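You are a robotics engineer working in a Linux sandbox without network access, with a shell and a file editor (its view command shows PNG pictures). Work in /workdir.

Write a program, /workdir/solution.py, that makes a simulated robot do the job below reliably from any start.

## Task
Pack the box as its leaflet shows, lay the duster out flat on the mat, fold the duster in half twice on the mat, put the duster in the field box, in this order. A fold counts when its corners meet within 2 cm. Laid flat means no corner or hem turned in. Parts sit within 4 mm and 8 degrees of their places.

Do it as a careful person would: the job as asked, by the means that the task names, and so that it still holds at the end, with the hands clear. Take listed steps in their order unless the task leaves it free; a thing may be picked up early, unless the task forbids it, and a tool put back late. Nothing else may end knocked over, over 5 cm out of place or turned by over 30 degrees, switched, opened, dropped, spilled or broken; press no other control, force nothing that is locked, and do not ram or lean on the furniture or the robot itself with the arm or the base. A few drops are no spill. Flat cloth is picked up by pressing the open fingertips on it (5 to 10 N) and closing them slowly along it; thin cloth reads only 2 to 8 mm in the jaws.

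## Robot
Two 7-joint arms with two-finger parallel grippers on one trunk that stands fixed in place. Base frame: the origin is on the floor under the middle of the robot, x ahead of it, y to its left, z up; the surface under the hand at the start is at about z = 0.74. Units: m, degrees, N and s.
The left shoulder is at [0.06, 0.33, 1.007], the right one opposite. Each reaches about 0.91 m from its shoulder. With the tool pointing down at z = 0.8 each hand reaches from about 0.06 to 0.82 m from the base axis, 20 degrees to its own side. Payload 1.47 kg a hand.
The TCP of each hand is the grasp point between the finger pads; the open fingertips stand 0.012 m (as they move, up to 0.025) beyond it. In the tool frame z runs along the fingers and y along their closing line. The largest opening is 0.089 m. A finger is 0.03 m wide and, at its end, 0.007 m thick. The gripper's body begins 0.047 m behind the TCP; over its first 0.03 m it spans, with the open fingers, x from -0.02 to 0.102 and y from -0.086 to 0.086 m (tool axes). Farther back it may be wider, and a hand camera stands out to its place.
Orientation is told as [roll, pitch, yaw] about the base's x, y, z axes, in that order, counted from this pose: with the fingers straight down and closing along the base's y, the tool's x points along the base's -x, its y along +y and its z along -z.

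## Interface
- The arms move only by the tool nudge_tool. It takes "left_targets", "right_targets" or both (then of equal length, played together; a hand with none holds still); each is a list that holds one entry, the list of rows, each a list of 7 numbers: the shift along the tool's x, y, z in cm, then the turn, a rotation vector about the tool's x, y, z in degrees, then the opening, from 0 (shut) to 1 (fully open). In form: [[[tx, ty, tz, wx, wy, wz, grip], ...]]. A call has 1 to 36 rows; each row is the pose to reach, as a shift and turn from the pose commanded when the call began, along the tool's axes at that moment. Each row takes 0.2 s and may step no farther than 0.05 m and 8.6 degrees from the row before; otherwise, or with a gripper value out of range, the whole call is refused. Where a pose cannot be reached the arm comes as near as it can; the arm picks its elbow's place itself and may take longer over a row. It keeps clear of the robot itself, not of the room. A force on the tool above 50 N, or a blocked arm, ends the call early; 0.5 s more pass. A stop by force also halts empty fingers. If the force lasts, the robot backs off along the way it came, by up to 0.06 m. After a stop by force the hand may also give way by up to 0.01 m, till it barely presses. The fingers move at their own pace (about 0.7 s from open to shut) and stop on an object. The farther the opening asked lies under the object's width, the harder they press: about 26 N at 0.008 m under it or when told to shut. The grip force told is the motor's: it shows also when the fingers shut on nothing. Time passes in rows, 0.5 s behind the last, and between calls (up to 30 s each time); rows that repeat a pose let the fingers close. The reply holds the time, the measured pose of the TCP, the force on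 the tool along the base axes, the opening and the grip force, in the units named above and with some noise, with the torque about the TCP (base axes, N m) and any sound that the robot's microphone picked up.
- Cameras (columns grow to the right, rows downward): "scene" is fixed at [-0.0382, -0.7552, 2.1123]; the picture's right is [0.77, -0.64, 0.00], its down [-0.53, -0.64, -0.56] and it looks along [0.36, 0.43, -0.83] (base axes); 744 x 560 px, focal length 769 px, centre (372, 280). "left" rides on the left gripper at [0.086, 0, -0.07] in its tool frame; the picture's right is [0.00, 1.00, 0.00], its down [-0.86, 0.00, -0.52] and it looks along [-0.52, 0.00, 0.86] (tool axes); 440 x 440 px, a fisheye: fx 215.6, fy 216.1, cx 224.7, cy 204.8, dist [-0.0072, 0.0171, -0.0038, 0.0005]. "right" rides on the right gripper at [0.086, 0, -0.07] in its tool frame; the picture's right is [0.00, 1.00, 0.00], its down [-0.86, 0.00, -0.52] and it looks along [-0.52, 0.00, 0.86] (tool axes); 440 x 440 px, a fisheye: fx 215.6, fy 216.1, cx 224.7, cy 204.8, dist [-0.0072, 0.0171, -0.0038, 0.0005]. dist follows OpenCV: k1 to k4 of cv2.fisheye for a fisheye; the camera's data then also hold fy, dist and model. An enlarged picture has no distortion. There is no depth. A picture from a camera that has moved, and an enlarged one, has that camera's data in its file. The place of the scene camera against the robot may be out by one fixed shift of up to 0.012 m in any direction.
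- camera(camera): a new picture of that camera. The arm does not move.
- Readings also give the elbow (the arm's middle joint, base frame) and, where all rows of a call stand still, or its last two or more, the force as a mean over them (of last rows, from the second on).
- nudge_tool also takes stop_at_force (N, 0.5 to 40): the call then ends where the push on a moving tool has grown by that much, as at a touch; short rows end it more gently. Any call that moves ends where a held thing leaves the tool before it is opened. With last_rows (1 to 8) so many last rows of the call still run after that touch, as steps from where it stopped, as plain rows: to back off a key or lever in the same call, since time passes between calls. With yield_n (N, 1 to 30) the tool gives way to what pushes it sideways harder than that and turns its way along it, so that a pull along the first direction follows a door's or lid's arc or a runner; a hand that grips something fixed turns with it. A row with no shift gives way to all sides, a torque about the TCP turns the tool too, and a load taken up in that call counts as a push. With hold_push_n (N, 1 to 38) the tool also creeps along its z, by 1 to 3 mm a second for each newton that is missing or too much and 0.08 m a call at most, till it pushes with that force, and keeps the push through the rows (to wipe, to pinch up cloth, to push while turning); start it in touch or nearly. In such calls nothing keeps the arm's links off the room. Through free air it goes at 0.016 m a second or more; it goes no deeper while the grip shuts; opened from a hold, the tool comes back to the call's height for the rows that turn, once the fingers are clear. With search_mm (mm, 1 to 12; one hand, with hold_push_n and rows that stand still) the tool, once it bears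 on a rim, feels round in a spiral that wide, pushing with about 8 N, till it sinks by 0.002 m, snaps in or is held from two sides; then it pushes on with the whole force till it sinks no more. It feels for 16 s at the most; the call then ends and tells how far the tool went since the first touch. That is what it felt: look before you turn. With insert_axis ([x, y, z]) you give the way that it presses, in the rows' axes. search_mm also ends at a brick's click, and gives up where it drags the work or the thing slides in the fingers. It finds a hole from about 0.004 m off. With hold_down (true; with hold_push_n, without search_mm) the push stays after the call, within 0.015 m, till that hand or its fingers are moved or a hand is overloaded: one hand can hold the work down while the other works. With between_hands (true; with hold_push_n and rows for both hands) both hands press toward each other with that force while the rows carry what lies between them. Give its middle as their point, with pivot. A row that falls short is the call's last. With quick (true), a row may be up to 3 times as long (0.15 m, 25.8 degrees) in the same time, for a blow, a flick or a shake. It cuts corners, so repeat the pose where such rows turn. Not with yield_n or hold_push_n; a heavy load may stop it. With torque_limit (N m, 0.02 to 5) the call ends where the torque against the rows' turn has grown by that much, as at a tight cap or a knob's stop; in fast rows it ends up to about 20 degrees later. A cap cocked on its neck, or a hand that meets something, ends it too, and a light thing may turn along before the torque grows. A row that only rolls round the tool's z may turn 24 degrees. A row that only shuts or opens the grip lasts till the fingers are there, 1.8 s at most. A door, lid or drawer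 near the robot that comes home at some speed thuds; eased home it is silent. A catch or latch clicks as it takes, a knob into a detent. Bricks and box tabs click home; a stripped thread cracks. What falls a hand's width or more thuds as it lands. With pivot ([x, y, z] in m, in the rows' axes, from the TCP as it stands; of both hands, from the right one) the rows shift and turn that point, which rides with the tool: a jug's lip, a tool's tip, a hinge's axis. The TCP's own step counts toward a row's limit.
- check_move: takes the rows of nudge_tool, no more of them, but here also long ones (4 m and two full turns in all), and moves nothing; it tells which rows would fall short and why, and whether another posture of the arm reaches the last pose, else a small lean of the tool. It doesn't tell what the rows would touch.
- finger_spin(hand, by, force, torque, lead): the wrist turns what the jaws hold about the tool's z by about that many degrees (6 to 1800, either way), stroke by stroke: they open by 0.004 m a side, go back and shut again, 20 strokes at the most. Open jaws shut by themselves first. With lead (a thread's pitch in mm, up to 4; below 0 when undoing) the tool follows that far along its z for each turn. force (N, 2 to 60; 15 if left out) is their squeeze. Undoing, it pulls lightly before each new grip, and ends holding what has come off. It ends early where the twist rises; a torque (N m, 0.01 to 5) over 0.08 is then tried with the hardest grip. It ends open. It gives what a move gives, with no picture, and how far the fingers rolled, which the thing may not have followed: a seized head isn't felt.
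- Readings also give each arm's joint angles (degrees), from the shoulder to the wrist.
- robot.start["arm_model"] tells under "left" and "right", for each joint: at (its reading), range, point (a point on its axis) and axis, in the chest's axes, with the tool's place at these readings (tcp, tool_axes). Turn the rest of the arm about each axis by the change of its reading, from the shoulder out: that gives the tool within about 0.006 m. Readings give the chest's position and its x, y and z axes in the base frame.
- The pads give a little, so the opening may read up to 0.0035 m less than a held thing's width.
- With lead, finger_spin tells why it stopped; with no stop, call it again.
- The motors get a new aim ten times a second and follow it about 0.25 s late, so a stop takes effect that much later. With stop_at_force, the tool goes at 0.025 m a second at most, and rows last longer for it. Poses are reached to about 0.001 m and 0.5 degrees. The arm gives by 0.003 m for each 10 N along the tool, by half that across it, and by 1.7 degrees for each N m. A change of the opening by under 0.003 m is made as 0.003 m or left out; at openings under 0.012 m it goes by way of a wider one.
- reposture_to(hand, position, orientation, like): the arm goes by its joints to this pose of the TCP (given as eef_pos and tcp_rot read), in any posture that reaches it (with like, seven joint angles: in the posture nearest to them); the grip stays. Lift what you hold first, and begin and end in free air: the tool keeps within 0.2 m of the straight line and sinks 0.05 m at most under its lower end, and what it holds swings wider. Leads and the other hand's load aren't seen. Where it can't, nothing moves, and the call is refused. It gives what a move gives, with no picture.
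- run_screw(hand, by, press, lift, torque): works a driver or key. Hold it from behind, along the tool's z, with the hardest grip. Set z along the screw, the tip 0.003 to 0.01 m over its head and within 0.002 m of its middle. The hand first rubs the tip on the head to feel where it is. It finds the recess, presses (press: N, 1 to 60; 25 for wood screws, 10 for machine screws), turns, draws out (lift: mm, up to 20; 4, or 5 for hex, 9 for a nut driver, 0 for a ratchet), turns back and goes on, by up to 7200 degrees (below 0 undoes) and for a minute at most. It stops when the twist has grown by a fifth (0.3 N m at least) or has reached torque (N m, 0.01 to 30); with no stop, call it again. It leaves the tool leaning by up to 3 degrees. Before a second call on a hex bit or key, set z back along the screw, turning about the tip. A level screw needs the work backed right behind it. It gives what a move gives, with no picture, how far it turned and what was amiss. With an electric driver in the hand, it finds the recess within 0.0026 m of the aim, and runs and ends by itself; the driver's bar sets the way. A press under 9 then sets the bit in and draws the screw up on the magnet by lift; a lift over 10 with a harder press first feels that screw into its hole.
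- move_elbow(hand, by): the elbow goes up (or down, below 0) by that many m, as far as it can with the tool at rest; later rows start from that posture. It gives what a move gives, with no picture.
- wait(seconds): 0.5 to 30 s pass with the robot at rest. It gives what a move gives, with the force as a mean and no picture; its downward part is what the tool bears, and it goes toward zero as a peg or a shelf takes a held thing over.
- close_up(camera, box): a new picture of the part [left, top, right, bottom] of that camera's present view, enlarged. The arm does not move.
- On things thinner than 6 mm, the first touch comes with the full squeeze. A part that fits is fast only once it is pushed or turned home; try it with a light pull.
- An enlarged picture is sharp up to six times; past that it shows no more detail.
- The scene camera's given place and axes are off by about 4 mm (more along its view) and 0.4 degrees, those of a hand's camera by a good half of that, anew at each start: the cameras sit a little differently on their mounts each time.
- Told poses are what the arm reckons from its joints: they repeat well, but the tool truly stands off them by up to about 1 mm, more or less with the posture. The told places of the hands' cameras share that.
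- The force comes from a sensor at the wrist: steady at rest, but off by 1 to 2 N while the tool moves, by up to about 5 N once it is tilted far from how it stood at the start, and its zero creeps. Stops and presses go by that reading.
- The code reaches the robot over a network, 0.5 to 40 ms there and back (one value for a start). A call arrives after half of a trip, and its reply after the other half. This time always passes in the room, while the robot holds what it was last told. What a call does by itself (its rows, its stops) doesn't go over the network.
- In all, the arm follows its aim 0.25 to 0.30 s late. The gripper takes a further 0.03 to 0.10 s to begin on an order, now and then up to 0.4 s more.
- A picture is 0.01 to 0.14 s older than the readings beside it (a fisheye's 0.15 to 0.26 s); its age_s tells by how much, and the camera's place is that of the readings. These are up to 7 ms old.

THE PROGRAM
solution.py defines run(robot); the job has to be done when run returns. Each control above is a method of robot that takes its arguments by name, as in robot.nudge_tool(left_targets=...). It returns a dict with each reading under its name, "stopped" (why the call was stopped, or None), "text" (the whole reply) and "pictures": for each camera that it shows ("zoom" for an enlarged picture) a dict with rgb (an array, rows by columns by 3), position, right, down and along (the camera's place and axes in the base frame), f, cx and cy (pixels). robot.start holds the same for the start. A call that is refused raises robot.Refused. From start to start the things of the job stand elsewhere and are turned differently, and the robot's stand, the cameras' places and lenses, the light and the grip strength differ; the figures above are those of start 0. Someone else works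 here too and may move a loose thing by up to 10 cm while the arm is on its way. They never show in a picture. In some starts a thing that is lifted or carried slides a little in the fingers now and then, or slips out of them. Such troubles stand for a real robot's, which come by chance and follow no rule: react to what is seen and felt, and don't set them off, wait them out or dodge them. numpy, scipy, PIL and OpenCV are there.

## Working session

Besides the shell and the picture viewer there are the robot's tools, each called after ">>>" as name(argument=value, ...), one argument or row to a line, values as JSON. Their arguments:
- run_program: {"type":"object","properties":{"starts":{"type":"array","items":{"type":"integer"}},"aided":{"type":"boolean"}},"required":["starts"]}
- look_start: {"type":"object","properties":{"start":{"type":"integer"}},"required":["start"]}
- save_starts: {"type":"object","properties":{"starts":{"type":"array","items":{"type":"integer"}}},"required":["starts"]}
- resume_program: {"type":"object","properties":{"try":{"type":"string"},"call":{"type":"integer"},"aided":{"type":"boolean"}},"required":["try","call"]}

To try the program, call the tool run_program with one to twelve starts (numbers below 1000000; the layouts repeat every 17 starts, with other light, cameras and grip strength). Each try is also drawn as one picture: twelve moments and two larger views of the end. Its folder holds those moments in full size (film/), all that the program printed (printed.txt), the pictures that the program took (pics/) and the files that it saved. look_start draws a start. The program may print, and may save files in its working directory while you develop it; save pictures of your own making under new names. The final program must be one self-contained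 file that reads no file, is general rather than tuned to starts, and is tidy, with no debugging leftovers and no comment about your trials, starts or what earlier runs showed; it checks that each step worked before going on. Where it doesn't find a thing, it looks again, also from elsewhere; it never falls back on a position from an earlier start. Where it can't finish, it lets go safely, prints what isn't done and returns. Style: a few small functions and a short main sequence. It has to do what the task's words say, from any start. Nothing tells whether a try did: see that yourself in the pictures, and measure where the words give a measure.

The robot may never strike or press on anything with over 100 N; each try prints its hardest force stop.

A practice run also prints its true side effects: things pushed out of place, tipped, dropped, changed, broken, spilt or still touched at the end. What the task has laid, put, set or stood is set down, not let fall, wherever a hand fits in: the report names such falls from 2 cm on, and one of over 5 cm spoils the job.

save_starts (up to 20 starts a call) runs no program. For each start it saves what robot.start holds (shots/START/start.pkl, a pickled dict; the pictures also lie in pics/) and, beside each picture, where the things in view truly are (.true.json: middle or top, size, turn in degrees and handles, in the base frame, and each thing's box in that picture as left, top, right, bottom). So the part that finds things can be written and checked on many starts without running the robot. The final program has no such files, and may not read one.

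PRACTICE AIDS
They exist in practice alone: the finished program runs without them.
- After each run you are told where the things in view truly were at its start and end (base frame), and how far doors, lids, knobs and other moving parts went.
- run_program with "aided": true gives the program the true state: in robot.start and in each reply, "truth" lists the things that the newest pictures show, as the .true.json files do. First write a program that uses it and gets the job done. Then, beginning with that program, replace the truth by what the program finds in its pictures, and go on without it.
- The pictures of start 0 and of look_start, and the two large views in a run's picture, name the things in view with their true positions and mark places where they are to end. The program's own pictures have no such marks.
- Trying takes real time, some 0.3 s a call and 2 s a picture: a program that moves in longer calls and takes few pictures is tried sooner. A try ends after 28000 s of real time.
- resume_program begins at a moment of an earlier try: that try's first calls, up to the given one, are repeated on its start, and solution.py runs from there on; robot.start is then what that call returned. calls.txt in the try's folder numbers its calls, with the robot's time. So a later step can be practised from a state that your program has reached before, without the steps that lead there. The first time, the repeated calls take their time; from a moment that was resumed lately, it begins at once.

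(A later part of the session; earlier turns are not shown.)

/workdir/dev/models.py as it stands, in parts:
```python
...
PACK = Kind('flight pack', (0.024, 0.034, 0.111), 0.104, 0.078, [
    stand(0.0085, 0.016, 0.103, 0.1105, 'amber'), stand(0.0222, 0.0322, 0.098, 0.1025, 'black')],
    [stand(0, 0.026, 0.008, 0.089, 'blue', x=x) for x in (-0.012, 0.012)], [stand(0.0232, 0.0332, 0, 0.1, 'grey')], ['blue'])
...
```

>>> run_program(
  starts=[0,1,2,3,4,5,6,7,8,9,10,11],
  aided=true,
)

```text
start 0: the program ran to its end; ended at 461 s after 334 calls; force stops 0; side effects: none; picture: runs/060_start0/film.png
truly, at the start (base frame, m): flight pack middle [0.559, -0.413, 0.795], turned 65.0 degrees; flight pack middle [0.641, -0.461, 0.795], turned 174.0 degrees; glue bottle middle [0.597, -0.539, 0.791], turned -156.0 degrees; propeller tube middle [0.635, -0.395, 0.807], turned -169.0 degrees; cell checker middle [0.542, -0.545, 0.778], turned 3.0 degrees; duster middle [0.694, 0.086, 0.761], its own corners [[0.65, 0.173, 0.741], [0.605, 0.092, 0.754], [0.756, -0.012, 0.8], [0.741, 0.162, 0.745]], 17% lying open; mat top [0.482, 0.024, 0.74], turned -90.0 degrees; field box top [0.343, -0.421, 0.746], turned -90.0 degrees; charging chart middle [0.243, -0.764, 0.873], turned 0.0 degrees; field box middle [0.375, -0.421, 0.763], turned -90.0 degrees
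truly, at the end (base frame, m): flight pack middle [0.305, 0.156, 0.752], turned 125.0 degrees; flight pack middle [0.343, -0.267, 0.752], turned 13.0 degrees; glue bottle middle [0.597, -0.539, 0.791], turned -156.0 degrees; propeller tube middle [0.635, -0.395, 0.807], turned -169.0 degrees; cell checker middle [0.542, -0.545, 0.778], turned 3.0 degrees; duster middle [0.694, 0.086, 0.761], its own corners [[0.65, 0.173, 0.741], [0.605, 0.092, 0.754], [0.756, -0.012, 0.8], [0.741, 0.162, 0.745]], 17% lying open; mat top [0.482, 0.024, 0.74], turned -90.0 degrees; field box top [0.343, -0.422, 0.746], turned -90.0 degrees; field box middle [0.375, -0.422, 0.763], turned -90.0 degrees; folded teal t-shirt middle [0.378, 0.461, 0.771], turned -89.0 degrees; folded teal t-shirt middle [0.376, 0.453, 0.75], turned -91.0 degrees; field box leaflet middle [0.807, -0.334, 0.873], turned -98.0 degrees
packed 0

start 1: the program ran to its end; ended at 429 s after 313 calls; force stops 0; side effects: none; picture: runs/060_start1/film.png
truly, at the start (base frame, m): flight pack middle [0.572, -0.334, 0.795], turned -120.0 degrees; flight pack middle [0.675, -0.358, 0.795], turned 35.0 degrees; glue bottle middle [0.562, -0.432, 0.791], turned 102.0 degrees; propeller tube middle [0.646, -0.458, 0.807], turned 151.0 degrees; cell checker middle [0.619, -0.533, 0.778], turned 120.0 degrees; duster middle [0.592, 0.066, 0.761], its own corners [[0.542, 0.159, 0.741], [0.497, 0.099, 0.747], [0.696, -0.058, 0.741], [0.589, 0.12, 0.749]], 20% lying open; mat top [0.482, 0.024, 0.74], turned -90.0 degrees; field box top [0.343, -0.421, 0.746], turned -90.0 degrees; charging chart middle [0.243, -0.764, 0.873], turned 0.0 degrees; field box middle [0.375, -0.421, 0.763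], turned -90.0 degrees
truly, at the end (base frame, m): flight pack middle [0.476, -0.323, 0.801], turned -89.0 degrees; flight pack middle [0.304, 0.153, 0.752], turned 125.0 degrees; glue bottle middle [0.562, -0.432, 0.791], turned 102.0 degrees; propeller tube middle [0.646, -0.458, 0.807], turned 151.0 degrees; cell checker middle [0.619, -0.533, 0.778], turned 120.0 degrees; duster middle [0.592, 0.066, 0.761], its own corners [[0.542, 0.159, 0.741], [0.497, 0.099, 0.747], [0.696, -0.058, 0.741], [0.589, 0.12, 0.749]], 20% lying open; mat top [0.482, 0.024, 0.74], turned -90.0 degrees; field box top [0.343, -0.421, 0.746], turned -90.0 degrees; field box middle [0.374, -0.421, 0.763], turned -90.0 degrees; folded teal t-shirt middle [0.378, 0.461, 0.771], turned -89.0 degrees; folded teal t-shirt middle [0.376, 0.453, 0.75], turned -91.0 degrees; field box leaflet middle [0.831, -0.359, 0.873], turned -97.0 degrees
packed 1

start 2: the program ran to its end; ended at 424 s after 333 calls; force stops 0; side effects: none; picture: runs/060_start2/film.png
truly, at the start (base frame, m): flight pack middle [0.556, -0.217, 0.795], turned -31.0 degrees; flight pack middle [0.603, -0.375, 0.795], turned -69.0 degrees; glue bottle middle [0.565, -0.317, 0.791], turned 136.0 degrees; propeller tube middle [0.665, -0.21, 0.807], turned 82.0 degrees; cell checker middle [0.558, -0.449, 0.778], turned 124.0 degrees; duster middle [0.619, 0.193, 0.762], its own corners [[0.566, 0.287, 0.741], [0.531, 0.225, 0.753], [0.707, 0.058, 0.744], [0.609, 0.256, 0.763]], 20% lying open; mat top [0.482, 0.124, 0.74], turned -90.0 degrees; field box top [0.343, -0.321, 0.746], turned -90.0 degrees; charging chart middle [0.243, -0.664, 0.873], turned 0.0 degrees; field box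 middle [0.375, -0.321, 0.763], turned -90.0 degrees
truly, at the end (base frame, m): flight pack middle [0.477, -0.268, 0.801], turned -91.0 degrees; flight pack middle [0.477, -0.224, 0.801], turned -91.0 degrees; glue bottle middle [0.448, -0.316, 0.803], turned 95.0 degrees; propeller tube middle [0.665, -0.21, 0.807], turned 82.0 degrees; cell checker middle [0.558, -0.449, 0.778], turned 124.0 degrees; duster middle [0.619, 0.193, 0.762], its own corners [[0.566, 0.287, 0.741], [0.531, 0.225, 0.753], [0.707, 0.058, 0.744], [0.609, 0.256, 0.763]], 20% lying open; mat top [0.482, 0.124, 0.74], turned -90.0 degrees; field box top [0.344, -0.321, 0.746], turned -90.0 degrees; field box middle [0.375, -0.321, 0.763], turned -90.0 degrees; folded teal t-shirt middle [0.378, 0.561, 0.771], turned -89.0 degrees; folded teal t-shirt middle [0.376, 0.553, 0.75], turned -91.0 degrees; charging chart middle [0.243, -0.664, 0.873], turned 0.0 degrees; field box leaflet middle [0.846, -0.245, 0.873], turned -85.0 degrees; motor leaflet middle [0.763, -0.664, 0.873], turned 0.0 degrees
packed 2

start 3: the program ran to its end; ended at 451 s after 338 calls; force stops 0; side effects: none; picture: runs/060_start3/film.png
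truly, at the start (base frame, m): flight pack middle [0.554, -0.442, 0.795], turned -119.0 degrees; flight pack middle [0.633, -0.552, 0.795], turned -25.0 degrees; glue bottle middle [0.626, -0.492, 0.791], turned 41.0 degrees; propeller tube middle [0.604, -0.364, 0.807], turned 176.0 degrees; cell checker middle [0.622, -0.287, 0.778], turned -72.0 degrees; duster middle [0.666, 0.005, 0.762], its own corners [[0.605, 0.087, 0.741], [0.569, 0.022, 0.747], [0.776, -0.113, 0.746], [0.716, 0.078, 0.741]], 19% lying open; mat top [0.482, 0.024, 0.74], turned -90.0 degrees; field box top [0.344, -0.421, 0.746], turned -90.0 degrees; charging chart middle [0.243, -0.764, 0.873], turned 0.0 degrees; field box middle [0.375, -0.421, 0.763], turned -90.0 degrees; folded teal t-shirt middle [0.378, 0.461, 0.771], turned -89.0 degrees
truly, at the end (base frame, m): flight pack middle [0.303, 0.15, 0.752], turned 125.0 degrees; flight pack middle [0.476, -0.324, 0.801], turned -90.0 degrees; glue bottle middle [0.626, -0.492, 0.791], turned 41.0 degrees; propeller tube middle [0.684, -0.35, 0.758], turned 101.0 degrees; cell checker middle [0.621, -0.285, 0.778], turned -74.0 degrees; duster middle [0.666, 0.005, 0.762], its own corners [[0.605, 0.087, 0.741], [0.569, 0.022, 0.747], [0.776, -0.113, 0.746], [0.716, 0.078, 0.741]], 19% lying open; mat top [0.482, 0.024, 0.74], turned -90.0 degrees; field box top [0.343, -0.421, 0.746], turned -90.0 degrees; field box middle [0.375, -0.421, 0.763], turned -90.0 degrees; folded teal t-shirt middle [0.378, 0.461, 0.771], turned -89.0 degrees; folded teal t-shirt middle [0.376, 0.453, 0.75], turned -91.0 degrees; field box leaflet middle [0.854, -0.352, 0.873], turned -82.0 degrees
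packed 1

start 4: the program ran to its end; ended at 474 s after 341 calls; force stops 0; side effects: none; picture: runs/060_start4/film.png
truly, at the start (base frame, m): flight pack middle [0.573, -0.399, 0.795], turned -76.0 degrees; flight pack middle [0.629, -0.392, 0.795], turned -90.0 degrees; glue bottle middle [0.649, -0.498, 0.791], turned 60.0 degrees; propeller tube middle [0.657, -0.307, 0.807], turned -171.0 degrees; cell checker middle [0.582, -0.488, 0.778], turned 131.0 degrees; duster middle [0.688, 0.021, 0.763], its own corners [[0.624, 0.107, 0.741], [0.597, 0.017, 0.748], [0.799, -0.068, 0.741], [0.64, 0.078, 0.784]], 18% lying open; mat top [0.482, 0.024, 0.74], turned -90.0 degrees; field box top [0.343, -0.421, 0.746], turned -90.0 degrees; field box middle [0.375, -0.421, 0.763], turned -90.0 degrees; field box leaflet middle [0.861, -0.318, 0.873], turned -95.0 degrees; teal t-shirt middle [0.881, 0.114, 0.779], its own corners (two of the hem, then the upper outer ends) [[0.8, 0.119, 0.746], [0.876, 0.137, 0.745], [0.897, 0.015, 0.745], [0.82, 0.187, 0.747]], the middle of its top edge [0.973, 0.061, 0.746], 17% lying open; laundry tub middle [0.872, 0.104, 0.782], turned -90.0 degrees; folded teal t-shirt middle [0.378, 0.461, 0.771], turned -89.0 degrees; folded teal t-shirt middle [0.376, 0.453, 0.75], turned -91.0 degrees
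truly, at the end (base frame, m): flight pack middle [0.476, -0.324, 0.801], turned -90.0 degrees; flight pack middle [0.301, 0.154, 0.752], turned -54.0 degrees; glue bottle middle [0.649, -0.498, 0.791], turned 60.0 degrees; propeller tube middle [0.657, -0.307, 0.807], turned -171.0 degrees; cell checker middle [0.582, -0.488, 0.778], turned 131.0 degrees; duster middle [0.688, 0.021, 0.763], its own corners [[0.624, 0.107, 0.741], [0.597, 0.017, 0.748], [0.799, -0.068, 0.741], [0.64, 0.078, 0.784]], 18% lying open; mat top [0.482, 0.024, 0.74], turned -90.0 degrees; field box top [0.343, -0.421, 0.746], turned -90.0 degrees; field box middle [0.375, -0.421, 0.763], turned -90.0 degrees; folded teal t-shirt middle [0.378, 0.461, 0.771], turned -89.0 degrees; folded teal t-shirt middle [0.376, 0.453, 0.75], turned -91.0 degrees; field box leaflet middle [0.861, -0.318, 0.873], turned -95.0 degrees; carton of wheels middle [0.937, 0.31, 1.236], turned -88.0 degrees
packed 1

start 5: the program ran to its end; ended at 434 s after 321 calls; force stops 0; side effects: none; picture: runs/060_start5/film.png
truly, at the start (base frame, m): flight pack middle [0.581, -0.298, 0.795], turned -87.0 degrees; flight pack middle [0.652, -0.301, 0.795], turned -133.0 degrees; glue bottle middle [0.556, -0.403, 0.791], turned -24.0 degrees; propeller tube middle [0.652, -0.373, 0.807], turned -107.0 degrees; cell checker middle [0.589, -0.534, 0.778], turned 133.0 degrees; duster middle [0.691, 0.079, 0.762], its own corners [[0.655, 0.162, 0.741], [0.601, 0.102, 0.741], [0.737, -0.06, 0.741], [0.664, 0.11, 0.79]], 17% lying open; mat top [0.482, 0.024, 0.74], turned -90.0 degrees; field box top [0.343, -0.421, 0.746], turned -90.0 degrees; field box middle [0.375, -0.421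, 0.763], turned -90.0 degrees; field box leaflet middle [0.847, -0.354, 0.873], turned -98.0 degrees
truly, at the end (base frame, m): flight pack middle [0.477, -0.324, 0.801], turned -90.0 degrees; flight pack middle [0.477, -0.366, 0.801], turned -90.0 degrees; glue bottle middle [0.301, 0.151, 0.755], turned -145.0 degrees; propeller tube middle [0.652, -0.373, 0.807], turned -107.0 degrees; cell checker middle [0.589, -0.534, 0.778], turned 133.0 degrees; duster middle [0.691, 0.079, 0.762], its own corners [[0.655, 0.162, 0.741], [0.601, 0.102, 0.741], [0.737, -0.06, 0.741], [0.664, 0.11, 0.79]], 17% lying open; mat top [0.482, 0.024, 0.74], turned -90.0 degrees; field box top [0.343, -0.421, 0.746], turned -90.0 degrees; field box middle [0.375, -0.421, 0.763], turned -90.0 degrees; folded teal t-shirt middle [0.378, 0.461, 0.771], turned -89.0 degrees; folded teal t-shirt middle [0.376, 0.453, 0.75], turned -91.0 degrees; field box leaflet middle [0.847, -0.354, 0.873], turned -98.0 degrees; charging chart middle [0.243, -0.764, 0.873], turned 0.0 degrees
packed 2

start 6: the program ran to its end; ended at 460 s after 337 calls; force stops 0; side effects: none; picture: runs/060_start6/film.png
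truly, at the start (base frame, m): flight pack middle [0.563, -0.31, 0.795], turned 49.0 degrees; flight pack middle [0.556, -0.393, 0.795], turned 65.0 degrees; glue bottle middle [0.686, -0.542, 0.791], turned -160.0 degrees; propeller tube middle [0.649, -0.461, 0.807], turned 117.0 degrees; cell checker middle [0.677, -0.316, 0.778], turned -128.0 degrees; duster middle [0.652, 0.01, 0.763], its own corners [[0.598, 0.089, 0.741], [0.559, 0.022, 0.747], [0.758, -0.084, 0.763], [0.623, 0.066, 0.781]], 18% lying open; mat top [0.482, 0.024, 0.74], turned -90.0 degrees; field box top [0.343, -0.421, 0.746], turned -90.0 degrees; charging chart middle [0.243, -0.764, 0.873], turned 0.0 degrees; field box middle [0.375, -0.421, 0.763], turned -90.0 degrees
truly, at the end (base frame, m): flight pack middle [0.304, 0.154, 0.752], turned -58.0 degrees; flight pack middle [0.236, 0.206, 0.757], turned -156.0 degrees; glue bottle middle [0.686, -0.542, 0.791], turned -160.0 degrees; propeller tube middle [0.72, -0.526, 0.758], turned 51.0 degrees; cell checker middle [0.677, -0.316, 0.778], turned -128.0 degrees; duster middle [0.652, 0.01, 0.763], its own corners [[0.598, 0.089, 0.741], [0.559, 0.022, 0.747], [0.758, -0.084, 0.763], [0.623, 0.066, 0.781]], 18% lying open; mat top [0.482, 0.024, 0.74], turned -90.0 degrees; field box top [0.343, -0.421, 0.746], turned -90.0 degrees; field box middle [0.375, -0.421, 0.763], turned -90.0 degrees; folded teal t-shirt middle [0.378, 0.461, 0.771], turned -89.0 degrees; folded teal t-shirt middle [0.376, 0.453, 0.75], turned -91.0 degrees; field box leaflet middle [0.856, -0.288, 0.873], turned -84.0 degrees
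packed 0

start 7: the program ran to its end; ended at 460 s after 399 calls; force stops 0; side effects: none; picture: runs/060_start7/film.png
truly, at the start (base frame, m): flight pack middle [0.472, -0.585, 0.795], turned -90.0 degrees; flight pack middle [0.597, -0.318, 0.795], turned 163.0 degrees; glue bottle middle [0.671, -0.346, 0.791], turned 14.0 degrees; propeller tube middle [0.554, -0.459, 0.807], turned 107.0 degrees; cell checker middle [0.664, -0.404, 0.778], turned 81.0 degrees; duster middle [0.58, 0.056, 0.76], its own corners [[0.527, 0.15, 0.741], [0.481, 0.082, 0.748], [0.683, -0.082, 0.741], [0.572, 0.126, 0.747]], 20% lying open; mat top [0.482, 0.024, 0.74], turned -90.0 degrees; field box top [0.343, -0.421, 0.746], turned -90.0 degrees; charging chart middle [0.243, -0.764, 0.873], turned 0.0 degrees; field box middle [0.375, -0.421, 0.763], turned -90.0 degrees
truly, at the end (base frame, m): flight pack middle [0.477, -0.365, 0.802], turned 90.0 degrees; flight pack middle [0.477, -0.323, 0.801], turned 90.0 degrees; glue bottle middle [0.477, -0.397, 0.819], turned 41.0 degrees; propeller tube middle [0.554, -0.459, 0.807], turned 107.0 degrees; cell checker middle [0.664, -0.404, 0.778], turned 81.0 degrees; duster middle [0.58, 0.056, 0.76], its own corners [[0.527, 0.15, 0.741], [0.481, 0.082, 0.748], [0.683, -0.082, 0.741], [0.572, 0.126, 0.747]], 20% lying open; mat top [0.482, 0.024, 0.74], turned -90.0 degrees; field box top [0.343, -0.421, 0.746], turned -90.0 degrees; field box middle [0.375, -0.421, 0.763], turned -90.0 degrees; folded teal t-shirt middle [0.378, 0.461, 0.771], turned -89.0 degrees; folded teal t-shirt middle [0.376, 0.453, 0.75], turned -91.0 degrees; field box leaflet middle [0.859, -0.324, 0.873],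 turned -84.0 degrees; charging chart middle [0.243, -0.764, 0.873], turned 0.0 degrees
packed 2

start 8: the program ran to its end; ended at 422 s after 304 calls; force stops 0; side effects: none; picture: runs/060_start8/film.png
truly, at the start (base frame, m): flight pack middle [0.686, -0.327, 0.795], turned -131.0 degrees; flight pack middle [0.547, -0.287, 0.795], turned 8.0 degrees; glue bottle middle [0.567, -0.233, 0.791], turned 123.0 degrees; propeller tube middle [0.64, -0.191, 0.807], turned -92.0 degrees; cell checker middle [0.679, -0.441, 0.778], turned 87.0 degrees; duster middle [0.673, 0.103, 0.763], its own corners [[0.62, 0.199, 0.741], [0.57, 0.119, 0.751], [0.777, 0.001, 0.741], [0.668, 0.119, 0.791]], 17% lying open; mat top [0.482, 0.124, 0.74], turned -90.0 degrees; field box top [0.343, -0.321, 0.746], turned -90.0 degrees; charging chart middle [0.243, -0.664, 0.873], turned 0.0 degrees; teal t-shirt middle [0.881, 0.214, 0.779], its own corners (two of the hem, then the upper outer ends) [[0.8, 0.219, 0.746], [0.876, 0.237, 0.745], [0.897, 0.115, 0.745], [0.82, 0.287, 0.747]], the middle of its top edge [0.973, 0.161, 0.746], 17% lying open; laundry tub middle [0.872, 0.204, 0.782], turned -90.0 degrees; field box middle [0.375, -0.321, 0.763], turned -90.0 degrees; folded teal t-shirt middle [0.378, 0.561, 0.771], turned -89.0 degrees; folded teal t-shirt middle [0.376, 0.553, 0.75], turned -91.0 degrees; carton of clevises middle [0.937, 0.216, 1.224], turned -93.0 degrees; carton of hinges middle [0.937, 0.305, 1.239], turned -91.0 degrees
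truly, at the end (base frame, m): flight pack middle [0.477, -0.223, 0.801], turned -90.0 degrees; flight pack middle [0.3, 0.257, 0.752], turned 136.0 degrees; glue bottle middle [0.567, -0.233, 0.791], turned 123.0 degrees; propeller tube middle [0.64, -0.191, 0.807], turned -92.0 degrees; cell checker middle [0.679, -0.441, 0.778], turned 87.0 degrees; duster middle [0.673, 0.103, 0.763], its own corners [[0.62, 0.199, 0.741], [0.57, 0.119, 0.751], [0.777, 0.001, 0.741], [0.668, 0.119, 0.791]], 17% lying open; mat top [0.482, 0.124, 0.74], turned -90.0 degrees; field box top [0.343, -0.321, 0.746], turned -90.0 degrees; field box middle [0.375, -0.321, 0.763], turned -90.0 degrees; folded teal t-shirt middle [0.378, 0.561, 0.771], turned -89.0 degrees; folded teal t-shirt middle [0.376, 0.553, 0.75], turned -91.0 degrees; field box leaflet middle [0.844, -0.215, 0.873], turned -88.0 degrees; carton of wheels middle [0.937, 0.41, 1.236], turned -88.0 degrees
packed 1

start 9: the program ran to its end; ended at 469 s after 344 calls; force stops 0; side effects: none; picture: runs/060_start9/film.png
truly, at the start (base frame, m): flight pack middle [0.635, -0.551, 0.795], turned 59.0 degrees; flight pack middle [0.504, -0.59, 0.795], turned -6.0 degrees; glue bottle middle [0.565, -0.504, 0.791], turned -115.0 degrees; propeller tube middle [0.555, -0.348, 0.807], turned 18.0 degrees; cell checker middle [0.601, -0.406, 0.778], turned 90.0 degrees; duster middle [0.575, 0.004, 0.76], its own corners [[0.536, 0.104, 0.741], [0.478, 0.043, 0.741], [0.647, -0.127, 0.741], [0.701, 0.019, 0.741]], 22% lying open; mat top [0.482, 0.024, 0.74], turned -90.0 degrees; field box top [0.343, -0.421, 0.746], turned -90.0 degrees; charging chart middle [0.243, -0.764, 0.873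], turned 0.0 degrees; field box middle [0.375, -0.421, 0.763], turned -90.0 degrees
truly, at the end (base frame, m): flight pack middle [0.591, -0.451, 0.752], turned -52.0 degrees; flight pack middle [0.303, 0.15, 0.752], turned -55.0 degrees; glue bottle middle [0.549, -0.595, 0.755], turned 3.0 degrees; propeller tube middle [0.576, -0.262, 0.758], turned -14.0 degrees; cell checker middle [0.612, -0.401, 0.778], turned 89.0 degrees; duster middle [0.575, 0.004, 0.76], its own corners [[0.536, 0.104, 0.741], [0.478, 0.043, 0.741], [0.647, -0.127, 0.741], [0.701, 0.019, 0.741]], 22% lying open; mat top [0.482, 0.024, 0.74], turned -90.0 degrees; field box top [0.343, -0.421, 0.746], turned -90.0 degrees; field box middle [0.375, -0.421, 0.763], turned -90.0 degrees; folded teal t-shirt middle [0.378, 0.461, 0.771], turned -89.0 degrees; folded teal t-shirt middle [0.376, 0.453, 0.75], turned -91.0 degrees; field box leaflet middle [0.848, -0.335, 0.873], turned -97.0 degrees
packed 0

start 10: the program ran to its end; ended at 440 s after 324 calls; force stops 0; side effects: none; picture: runs/060_start10/film.png
truly, at the start (base frame, m): flight pack middle [0.562, -0.365, 0.795], turned 36.0 degrees; flight pack middle [0.653, -0.39, 0.795], turned -30.0 degrees; glue bottle middle [0.546, -0.492, 0.791], turned 172.0 degrees; propeller tube middle [0.584, -0.287, 0.807], turned -164.0 degrees; cell checker middle [0.676, -0.285, 0.778], turned 1.0 degrees; duster middle [0.607, 0.083, 0.761], its own corners [[0.535, 0.173, 0.741], [0.513, 0.097, 0.752], [0.699, -0.016, 0.741], [0.605, 0.16, 0.762]], 20% lying open; mat top [0.482, 0.074, 0.74], turned -90.0 degrees; field box top [0.343, -0.371, 0.746], turned -90.0 degrees; field box middle [0.375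, -0.371, 0.763], turned -90.0 degrees; field box leaflet middle [0.858, -0.288, 0.873], turned -93.0 degrees
truly, at the end (base frame, m): flight pack middle [0.302, 0.196, 0.752], turned 50.0 degrees; flight pack middle [0.476, -0.273, 0.801], turned -90.0 degrees; glue bottle middle [0.546, -0.492, 0.791], turned 172.0 degrees; propeller tube middle [0.702, -0.283, 0.775], turned -102.0 degrees; cell checker middle [0.719, -0.284, 0.748], turned -10.0 degrees; duster middle [0.607, 0.083, 0.761], its own corners [[0.535, 0.173, 0.741], [0.513, 0.097, 0.752], [0.699, -0.016, 0.741], [0.605, 0.16, 0.762]], 20% lying open; mat top [0.482, 0.074, 0.74], turned -90.0 degrees; field box top [0.343, -0.371, 0.746], turned -90.0 degrees; field box middle [0.375, -0.371, 0.763], turned -90.0 degrees; folded teal t-shirt middle [0.378, 0.511, 0.771], turned -89.0 degrees; folded teal t-shirt middle [0.376, 0.503, 0.75], turned -91.0 degrees; field box leaflet middle [0.858, -0.288, 0.873], turned -93.0 degrees
packed 1

start 11: the program ran to its end; ended at 447 s after 365 calls; force stops 0; side effects: none; picture: runs/060_start11/film.png
truly, at the start (base frame, m): flight pack middle [0.565, -0.413, 0.795], turned 140.0 degrees; flight pack middle [0.63, -0.5, 0.795], turned -115.0 degrees; glue bottle middle [0.603, -0.306, 0.791], turned 177.0 degrees; propeller tube middle [0.642, -0.443, 0.807], turned 72.0 degrees; cell checker middle [0.551, -0.535, 0.778], turned -132.0 degrees; duster middle [0.612, 0.044, 0.761], its own corners [[0.545, 0.13, 0.741], [0.513, 0.06, 0.741], [0.718, -0.068, 0.751], [0.62, 0.104, 0.741]], 19% lying open; mat top [0.482, 0.024, 0.74], turned -90.0 degrees; field box top [0.343, -0.421, 0.746], turned -90.0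 degrees; charging chart middle [0.243, -0.764, 0.873], turned 0.0 degrees; field box middle [0.375, -0.421, 0.763], turned -90.0 degrees
truly, at the end (base frame, m): flight pack middle [0.548, -0.362, 0.78], turned 98.0 degrees; flight pack middle [0.476, -0.323, 0.801], turned -90.0 degrees; glue bottle middle [0.603, -0.306, 0.791], turned 177.0 degrees; propeller tube middle [0.642, -0.443, 0.807], turned 72.0 degrees; cell checker middle [0.551, -0.535, 0.778], turned -132.0 degrees; duster middle [0.612, 0.044, 0.761], its own corners [[0.545, 0.13, 0.741], [0.513, 0.06, 0.741], [0.718, -0.068, 0.751], [0.62, 0.104, 0.741]], 19% lying open; mat top [0.482, 0.024, 0.74], turned -90.0 degrees; field box top [0.343, -0.421, 0.746], turned -90.0 degrees; field box middle [0.374, -0.421, 0.763], turned -90.0 degrees; folded teal t-shirt middle [0.378, 0.461, 0.771], turned -89.0 degrees; folded teal t-shirt middle [0.376, 0.453, 0.75], turned -91.0 degrees; field box leaflet middle [0.815, -0.303, 0.873], turned -87.0 degrees; carton of wheels middle [0.937, 0.31, 1.236], turned -88.0 degrees
packed 1
```

```bash
cd /workdir; grep -v -E '^  \[|^  picture|^SURVEY' runs/060_start1/log.txt | cut -c1-260 | head -70
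```

```text
BOX [ 374.738 -421.338] 0.14 0.82 [-2.246  2.263  0.305  0.141 -0.069  0.003]
GRIP flight pack True [ 0.571 -0.333  0.841 62.584  0.     0.     0.293] gap 0.0331
HOVER 0.95 [ 572.5 -333. ] 60.2 True ('true-est', [-0.5, -1.0, -0.5], 'yaw', -0.2, 'tilt', 0)
GRIP flight pack True [ 0.573 -0.333  0.841 60.227  0.     0.     0.293] gap 0.0331
TAKE [-0.425  0.309  0.532] [0.2 0.1 0. ]
CARRY 0.918
SLOT [ 0.654 -0.441] -0.08 0.85
HELD 0.95 [0.114 0.277 1.388] [0.    0.239 0.049] ('true-est', [-0.6, -0.6, -1.5], 'yaw', 0.4, 'tilt', 0)
  NOTE ["stopped in row 9 (right hand): the force on the tool changed by as much as was asked; the commanded pose now lies on the row's line, as far along as t"]
short {'right': (array([ 0.477, -0.322,  0.848, 89.8  ,  0.099, -0.2  ,  0.293]), array([ 0.476, -0.323,  0.842, 89.876, -0.   , -0.239,  0.293]))}
DOWN 1.4 [-0.1  0.  -0.3] [0.0, 0.02, 0.01]
SEATED flight pack 0.94 ('true-est', [0.2, -0.7, -0.5], 'yaw', 0.1, 'tilt', 0)
GRIP flight pack True [ 0.675 -0.356  0.841 37.3    0.     0.     0.293] gap 0.0141
HOVER 0.95 [ 677.1 -357.8] 35.6 True ('true-est', [-2.1, -0.2, -0.5], 'yaw', -0.6, 'tilt', 0)
GRIP flight pack True [ 0.677 -0.358  0.841 35.58   0.     0.     0.293] gap 0.0141
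TAKE [-0.52   0.117 -0.768] [-0.1  0.1  0.1]
  NOTE ['stopped in row 4 (right hand): the held thing left the tool; the commanded pose is now the measured one']
short {'right': (array([ 0.676, -0.358,  0.969, 35.699, -0.337,  0.127,  0.293]), array([ 0.627, -0.36 ,  0.957, 46.545,  2.038, -0.111,  0.293]))}
TROUBLE the hand was stopped on its way [('flight', [0.477, -0.324, 0.801], 0), ('flight', [0.678, -0.361, 0.795], 0)]
BOX [ 374.458 -421.371] 0.22 0.75 [-0.773  0.6    1.167 -0.103 -0.325 -0.177]
SEATED flight pack 0.25 ('true-est', [1.1, 42.9, -0.5], 'yaw', -0.2, 'tilt', 0)
EXAMINE flight pack [ 0.678 -0.36   0.795] 0.9 [ 0.678 -0.36   0.796] tilt 1 ('true-est', [0.3, -0.7, -1.4], 'yaw', -0.1, 'tilt', 0)
GRIP flight pack True [ 0.678 -0.36   0.841 35.091  0.    -0.     0.293] gap 0.0141
TAKE [-0.253  0.576 -0.868] [-0.1  0.2  0.1]
  NOTE ['heard: thud']
DROP flight pack 0.5
TROUBLE dropped on purpose [('flight', [0.476, -0.323, 0.801], 0), ('flight', [0.529, -0.22, 0.752], 90)]
BOX [ 373.843 -421.569] 0.3 0.78 [-1.206  1.04   0.972 -0.017 -0.266 -0.135]
SEATED flight pack 0.25 ('true-est', [0.8, 43.9, -0.5], 'yaw', 0.7, 'tilt', 0)
EXAMINE flight pack [ 0.529 -0.218  0.752] 0.9 [ 0.529 -0.219  0.75 ] tilt 91 ('true-est', [0.4, -1.0, 1.8], 'yaw', -75.0, 'tilt', 90)
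GRIP flight pack False [  0.527  -0.216   0.766 118.765  -0.      0.      0.293] gap 0.0126
TAKE [ 0.027 -0.043  0.432] [0.  0.2 0.4]
CARRY 0.797
  NOTE ["stopped in row 7 (right hand): the force on the tool changed by as much as was asked; the commanded pose now lies on the row's line, as far along as t"]
short {'right': (array([  0.302,   0.158,   0.773, 125.4  ,  -0.058,   0.082,   0.293]), array([  0.302,   0.157,   0.763, 125.404,  -0.024,  -0.139,   0.293]))}
DOWN 6.6 [ 0.   0.1 -1.4] [0.01, 0.02, 0.01]
EXAMINE flight pack [0.304 0.155 0.752] 0.9 [0.304 0.155 0.752] tilt 92 ('true-est', [0.3, -0.1, 0.3], 'yaw', -32.7, 'tilt', 90)
  NOTE ['right hand out of reach, approached as far as the arm can: row 18 (row 18: the arm would meet the other arm; short by 0.002 m and 5.0 degrees)']
short {'right': (array([  0.272,   0.199,   0.975, 150.418,  24.055, -33.548,   0.519]), array([  0.266,   0.209,   0.8  , 125.455,  29.003, -40.729,   0.519]))}
TROUBLE the hand was stopped on its way [('flight', [0.476, -0.323, 0.801], 0), ('flight', [0.304, 0.155, 0.752], 90)]
  NOTE ['right hand out of reach, approached as far as the arm can: row 1 (row 1: the arm would meet the other arm; short by 0.045 m and 0.0 degrees)']
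short {'right': (array([  0.272,   0.199,   0.975, 150.418,  24.055, -33.548,   0.669]), array([  0.255,   0.223,   1.009, 150.418,   0.   ,   0.   ,   0.669]))}
BOX [ 373.82  -421.716] 0.33 0.78 [-0.515  1.398  1.094 -0.017 -0.365 -0.211]
SEATED flight pack 0.25 ('true-est', [0.9, 44.0, -0.5], 'yaw', 0.7, 'tilt', 0)
EXAMINE flight pack [0.303 0.155 0.752] 0.91 [0.304 0.155 0.751] tilt 92 ('true-est', [0.1, -0.3, 1.0], 'yaw', -1.7, 'tilt', 90)
GRIP flight pack False [  0.309   0.148   0.766 125.345  -0.      0.      0.293] gap 0.3021
TAKE [ 0.41  -0.044 -0.068] [0.  0.3 0.3]
CARRY 0.796
  NOTE ["stopped in row 7 (right hand): the force on the tool changed by as much as was asked; the commanded pose now lies on the row's line, as far along as t"]
short {'right': (array([  0.309,   0.148,   0.766, 125.3  ,   0.139,  -0.024,   0.293]), array([  0.309,   0.148,   0.762, 125.225,   0.336,  -0.13 ,   0.293]))}
DOWN 0.2 [-0.1  0.1 -1.6] [-0.02, -0.02, 0.01]
EXAMINE flight pack [0.304 0.155 0.752] 0.91 [0.304 0.155 0.751] tilt 92 ('true-est', [0.9, -0.1, 0.6], 'yaw', 1.8, 'tilt', 90)
  NOTE ['right hand out of reach, approached as far as the arm can: row 18 (row 18: the arm would meet the other arm; short by 0.003 m and 7.0 degrees)']
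short {'right': (array([  0.273,   0.198,   0.975, 152.41 ,  23.672, -32.901,   0.519]), array([  0.266,   0.209,   0.8  , 125.454,  29.002, -40.729,   0.519]))}
TROUBLE the hand was stopped on its way [('flight', [0.476, -0.323, 0.801], 0), ('flight', [0.305, 0.155, 0.752], 90)]
  NOTE ['right hand out of reach, approached as far as the arm can: row 1 (row 1: the arm would meet the other arm; short by 0.045 m and 0.0 degrees)']
short {'right': (array([  0.273,   0.198,   0.976, 152.443,  23.724, -32.808,   0.664]), array([  0.256,   0.222,   1.01 , 152.41 ,   0.   ,   0.   ,   0.664]))}
BOX [ 373.993 -421.46 ] 0.29 0.77 [-1.259  1.171  1.087 -0.    -0.259 -0.132]
SEATED flight pack 0.25 ('true-est', [0.7, 43.8, -0.5], 'yaw', 0.7, 'tilt', 0)
EXAMINE flight pack [0.304 0.156 0.752] 0.9 [0.304 0.155 0.751] tilt 91 ('true-est', [0.8, -0.1, 1.4], 'yaw', -23.2, 'tilt', 90)
GRIP flight pack False [  0.309   0.148   0.766 125.719  -0.     -0.      0.293] gap 0.2995
TAKE [-0.51   0.6    0.332] [0.  0.3 0. ]
CARRY 0.796
  NOTE ["stopped in row 7 (right hand): the force on the tool changed by as much as was asked; the commanded pose now lies on the row's line, as far along as t"]
short {'right': (array([  0.309,   0.149,   0.766, 125.3  ,  -0.197,   0.105,   0.293]), array([  0.309,   0.148,   0.762, 125.351,  -0.197,   0.105,   0.293]))}
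DOWN 0.0 [0.3 0.4 0.2] [-0.04, -0.02, 0.01]
EXAMINE flight pack [0.304 0.155 0.752] 0.91 [0.304 0.155 0.751] tilt 91 ('true-est', [0.1, -0.2, 1.3], 'yaw', -8.9, 'tilt', 90)
  NOTE ['right hand out of reach, approached as far as the arm can: row 18 (row 18: the arm would meet the other arm; short by 0.003 m and 7.0 degrees)']
short {'right': (array([  0.274,   0.199,   0.975, 152.517,  23.505, -32.872,   0.519]), array([  0.266,   0.209,   0.8  , 124.964,  28.653, -40.976,   0.519]))}
TROUBLE the hand was stopped on its way [('flight', [0.476, -0.323, 0.801], 0), ('flight', [0.304, 0.155, 0.752], 90)]
```

```bash
cd /workdir; cat > dev/rsum.sh <<'EOF'
# usage: rsum.sh RUN START [from] [n]
grep -E '^(GRIP|EXAMINE|TROUBLE|DROP|PULL|SEATED|SEARCH|TAKE|  NOTE|Trace|.*Error|HELD|DOWN)' runs/$1_start$2/log.txt | grep -v 'as much as was asked' | sed -e "s/'true-est', //; s/'//g; s/  */ /g; s/flight pack/PACK/; s/right hand out of reach, approached as far as the arm can/REACH/" | cut -c1-190 | tail -n +${3:-1} | head -${4:-40}
EOF
for s in 2 7 11; do echo "== $s"; sh dev/rsum.sh 060 $s 1 200 | grep -n -A22 -m1 DROP ; done; grep -n "def parked" -A6 dev/cloth.py
```

```text
== 2
17:DROP glue bottle 0.8
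18-TROUBLE dropped on purpose [(glue b, [0.448, -0.316, 0.803], 61)]
19-SEATED glue bottle 0.17 ([-28.6, -0.5, 6.0], yaw, 0, tilt, 61)
20-EXAMINE glue bottle [ 0.44 -0.31 0.795] 0.84 [ 0.448 -0.315 0.802] tilt 61 ([0.1, -1.1, 0.5], yaw, 0, tilt, 61)
21-GRIP glue bottle
22-PULL [ 0.464 -0.337 0.847] [ 0.1 0.3 -0.1]
23-PULL [ 0.464 -0.347 0.847] [ 0. 0.2 -0.1]
24-PULL [ 0.465 -0.355 0.846] [-0.2 -0.2 0. ]
25-PULL [ 0.465 -0.364 0.846] [-0.2 -0.2 0.3]
26-EXAMINE glue bottle [ 0.441 -0.311 0.795] 0.84 [ 0.448 -0.315 0.803] tilt 61 ([0.4, -0.7, 0.2], yaw, 0, tilt, 61)
27-GRIP glue bottle
28-PULL [ 0.464 -0.338 0.847] [-0.4 0.1 0.3]
29-PULL [ 0.463 -0.347 0.847] [-0.4 0.3 0.3]
30-PULL [ 0.464 -0.355 0.847] [-0.5 0.1 0. ]
31-PULL [ 0.463 -0.365 0.848] [-0.1 0.1 0.2]
32-EXAMINE glue bottle [ 0.441 -0.31 0.795] 0.84 [ 0.448 -0.315 0.803] tilt 61 ([0.2, -0.7, 0.1], yaw, 0, tilt, 61)
33-GRIP glue bottle
34-PULL [ 0.464 -0.337 0.847] [-0.1 -0.1 0. ]
35-PULL [ 0.464 -0.347 0.847] [ 0.1 -0.2 0.1]
36-PULL [ 0.463 -0.355 0.847] [-0.1 0.1 0.1]
37-PULL [ 0.464 -0.364 0.847] [0.1 0. 0.3]
38-EXAMINE glue bottle [ 0.44 -0.31 0.795] 0.85 [ 0.448 -0.315 0.803] tilt 62 ([0.3, -0.9, 0.4], yaw, 0, tilt, 61)
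39-GRIP glue bottle
== 7
16:DROP glue bottle 1.0
17-TROUBLE dropped on purpose [(glue b, [0.477, -0.397, 0.819], 27)]
18-SEATED glue bottle 0.09 ([0.5, 18.0, 22.0], yaw, 0, tilt, 27)
19-EXAMINE glue bottle [ 0.469 -0.401 0.793] 0
20-TROUBLE the next part is not in sight [(glue b, [0.477, -0.397, 0.819], 27)]
21-SEATED glue bottle 0.09 ([0.6, 18.3, 22.0], yaw, 0, tilt, 27)
22-EXAMINE glue bottle [ 0.469 -0.401 0.793] 0
23-TROUBLE the next part is not in sight [(glue b, [0.477, -0.397, 0.819], 27)]
24-SEATED glue bottle 0.09 ([0.5, 17.9, 22.0], yaw, 0, tilt, 27)
25-EXAMINE glue bottle [ 0.469 -0.401 0.793] 0
26-TROUBLE the next part is not in sight [(glue b, [0.477, -0.397, 0.819], 27)]
27-SEATED glue bottle 0.09 ([0.5, 18.5, 22.0], yaw, 0, tilt, 27)
28-EXAMINE glue bottle [ 0.468 -0.402 0.793] 0
29-TROUBLE the next part is not in sight [(glue b, [0.477, -0.397, 0.819], 27)]
30-SEATED glue bottle 0.09 ([0.6, 18.2, 22.0], yaw, 0, tilt, 27)
31-EXAMINE glue bottle [ 0.469 -0.401 0.793] 0
32-TROUBLE the next part is not in sight [(glue b, [0.477, -0.397, 0.819], 27)]
33-SEATED glue bottle 0.09 ([0.3, 18.4, 22.0], yaw, 0, tilt, 27)
34-EXAMINE glue bottle [ 0.469 -0.402 0.793] 0
35-TROUBLE the next part is not in sight [(glue b, [0.477, -0.397, 0.819], 27)]
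36-SEATED glue bottle 0.09 ([0.5, 18.6, 22.0], yaw, 0, tilt, 27)
37-EXAMINE glue bottle [ 0.469 -0.402 0.793] 0
38-TROUBLE the next part is not in sight [(glue b, [0.477, -0.397, 0.819], 27)]
== 11
12:DROP PACK 1.0
13-TROUBLE dropped on purpose [(flight, [0.548, -0.362, 0.78], 126), (flight, [0.476, -0.323, 0.801], 0)]
14-SEATED PACK 0.25 ([1.2, 43.6, -0.5], yaw, -0.4, tilt, 0)
15-EXAMINE PACK [ 0.546 -0.365 0.782] 0.54 [ 0.507 -0.367 0.785] tilt 93 ([40.5, 5.4, -5.0], yaw, -81.8, tilt, 126)
16-TROUBLE the next part is not in sight [(flight, [0.548, -0.362, 0.78], 126), (flight, [0.476, -0.323, 0.801], 0)]
17-SEATED PACK 0.25 ([0.9, 43.8, -0.5], yaw, -0.3, tilt, 0)
18-EXAMINE PACK [ 0.546 -0.364 0.782] 0.55 [ 0.506 -0.369 0.772] tilt 105 ([42.2, 6.6, 7.7], yaw, -81.8, tilt, 126)
19-TROUBLE the next part is not in sight [(flight, [0.548, -0.362, 0.78], 126), (flight, [0.476, -0.323, 0.801], 0)]
20-SEATED PACK 0.25 ([0.9, 43.8, -0.5], yaw, -0.3, tilt, 0)
21-EXAMINE PACK [ 0.545 -0.365 0.782] 0.51 [ 0.518 -0.37 0.783] tilt 116 ([30.4, 8.1, -2.6], yaw, 83.8, tilt, 126)
22-TROUBLE the next part is not in sight [(flight, [0.548, -0.362, 0.78], 126), (flight, [0.476, -0.323, 0.801], 0)]
23-SEATED PACK 0.25 ([1.1, 43.7, -0.5], yaw, -0.3, tilt, 0)
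24-EXAMINE PACK [ 0.548 -0.363 0.782] 0.52 [ 0.518 -0.368 0.781] tilt 113 ([30.3, 6.5, -0.9], yaw, 84.8, tilt, 126)
25-TROUBLE the next part is not in sight [(flight, [0.548, -0.362, 0.78], 126), (flight, [0.476, -0.323, 0.801], 0)]
26-SEATED PACK 0.25 ([1.0, 43.7, -0.5], yaw, -0.3, tilt, 0)
27-EXAMINE PACK [ 0.546 -0.363 0.782] 0.55 [ 0.52 -0.378 0.821] tilt 89 ([28.4, 15.5, -41.4], yaw, 87.8, tilt, 126)
28-TROUBLE the next part is not in sight [(flight, [0.548, -0.362, 0.78], 126), (flight, [0.476, -0.323, 0.801], 0)]
29-SEATED PACK 0.25 ([0.8, 43.8, -0.5], yaw, -0.3, tilt, 0)
30-EXAMINE PACK [ 0.549 -0.362 0.782] 0.52 [ 0.521 -0.377 0.823] tilt 91 ([26.7, 15.2, -43.1], yaw, 89.6, tilt, 126)
31-TROUBLE the next part is not in sight [(flight, [0.548, -0.362, 0.78], 126), (flight, [0.476, -0.323, 0.801], 0)]
32-SEATED PACK 0.25 ([0.8, 44.1, -0.5], yaw, -0.3, tilt, 0)
33-EXAMINE PACK [ 0.545 -0.364 0.782] 0.53 [ 0.523 -0.378 0.823] tilt 90 ([25.0, 16.1, -42.6], yaw, 87.3, tilt, 126)
34-TROUBLE the next part is not in sight [(flight, [0.548, -0.362, 0.78], 126), (flight, [0.476, -0.323, 0.801], 0)]
69:    def parked(self, hand):
70-        return pose([0.55, self.mat[1] + 0.32, 1.02] if hand == 'left' else [0.42, self.mat[1] - 0.38, 1.02], 180, grip=1)
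71-
72-    def viewpoint(self, hand, centre, height, yaw=None):
73-        yaw = 180 + 90 * SIDE[hand] if yaw is None else yaw
74-        return reaching(hand, [*(centre - 0.04 * unit(yaw)), height], yaw, 1)
75-
```

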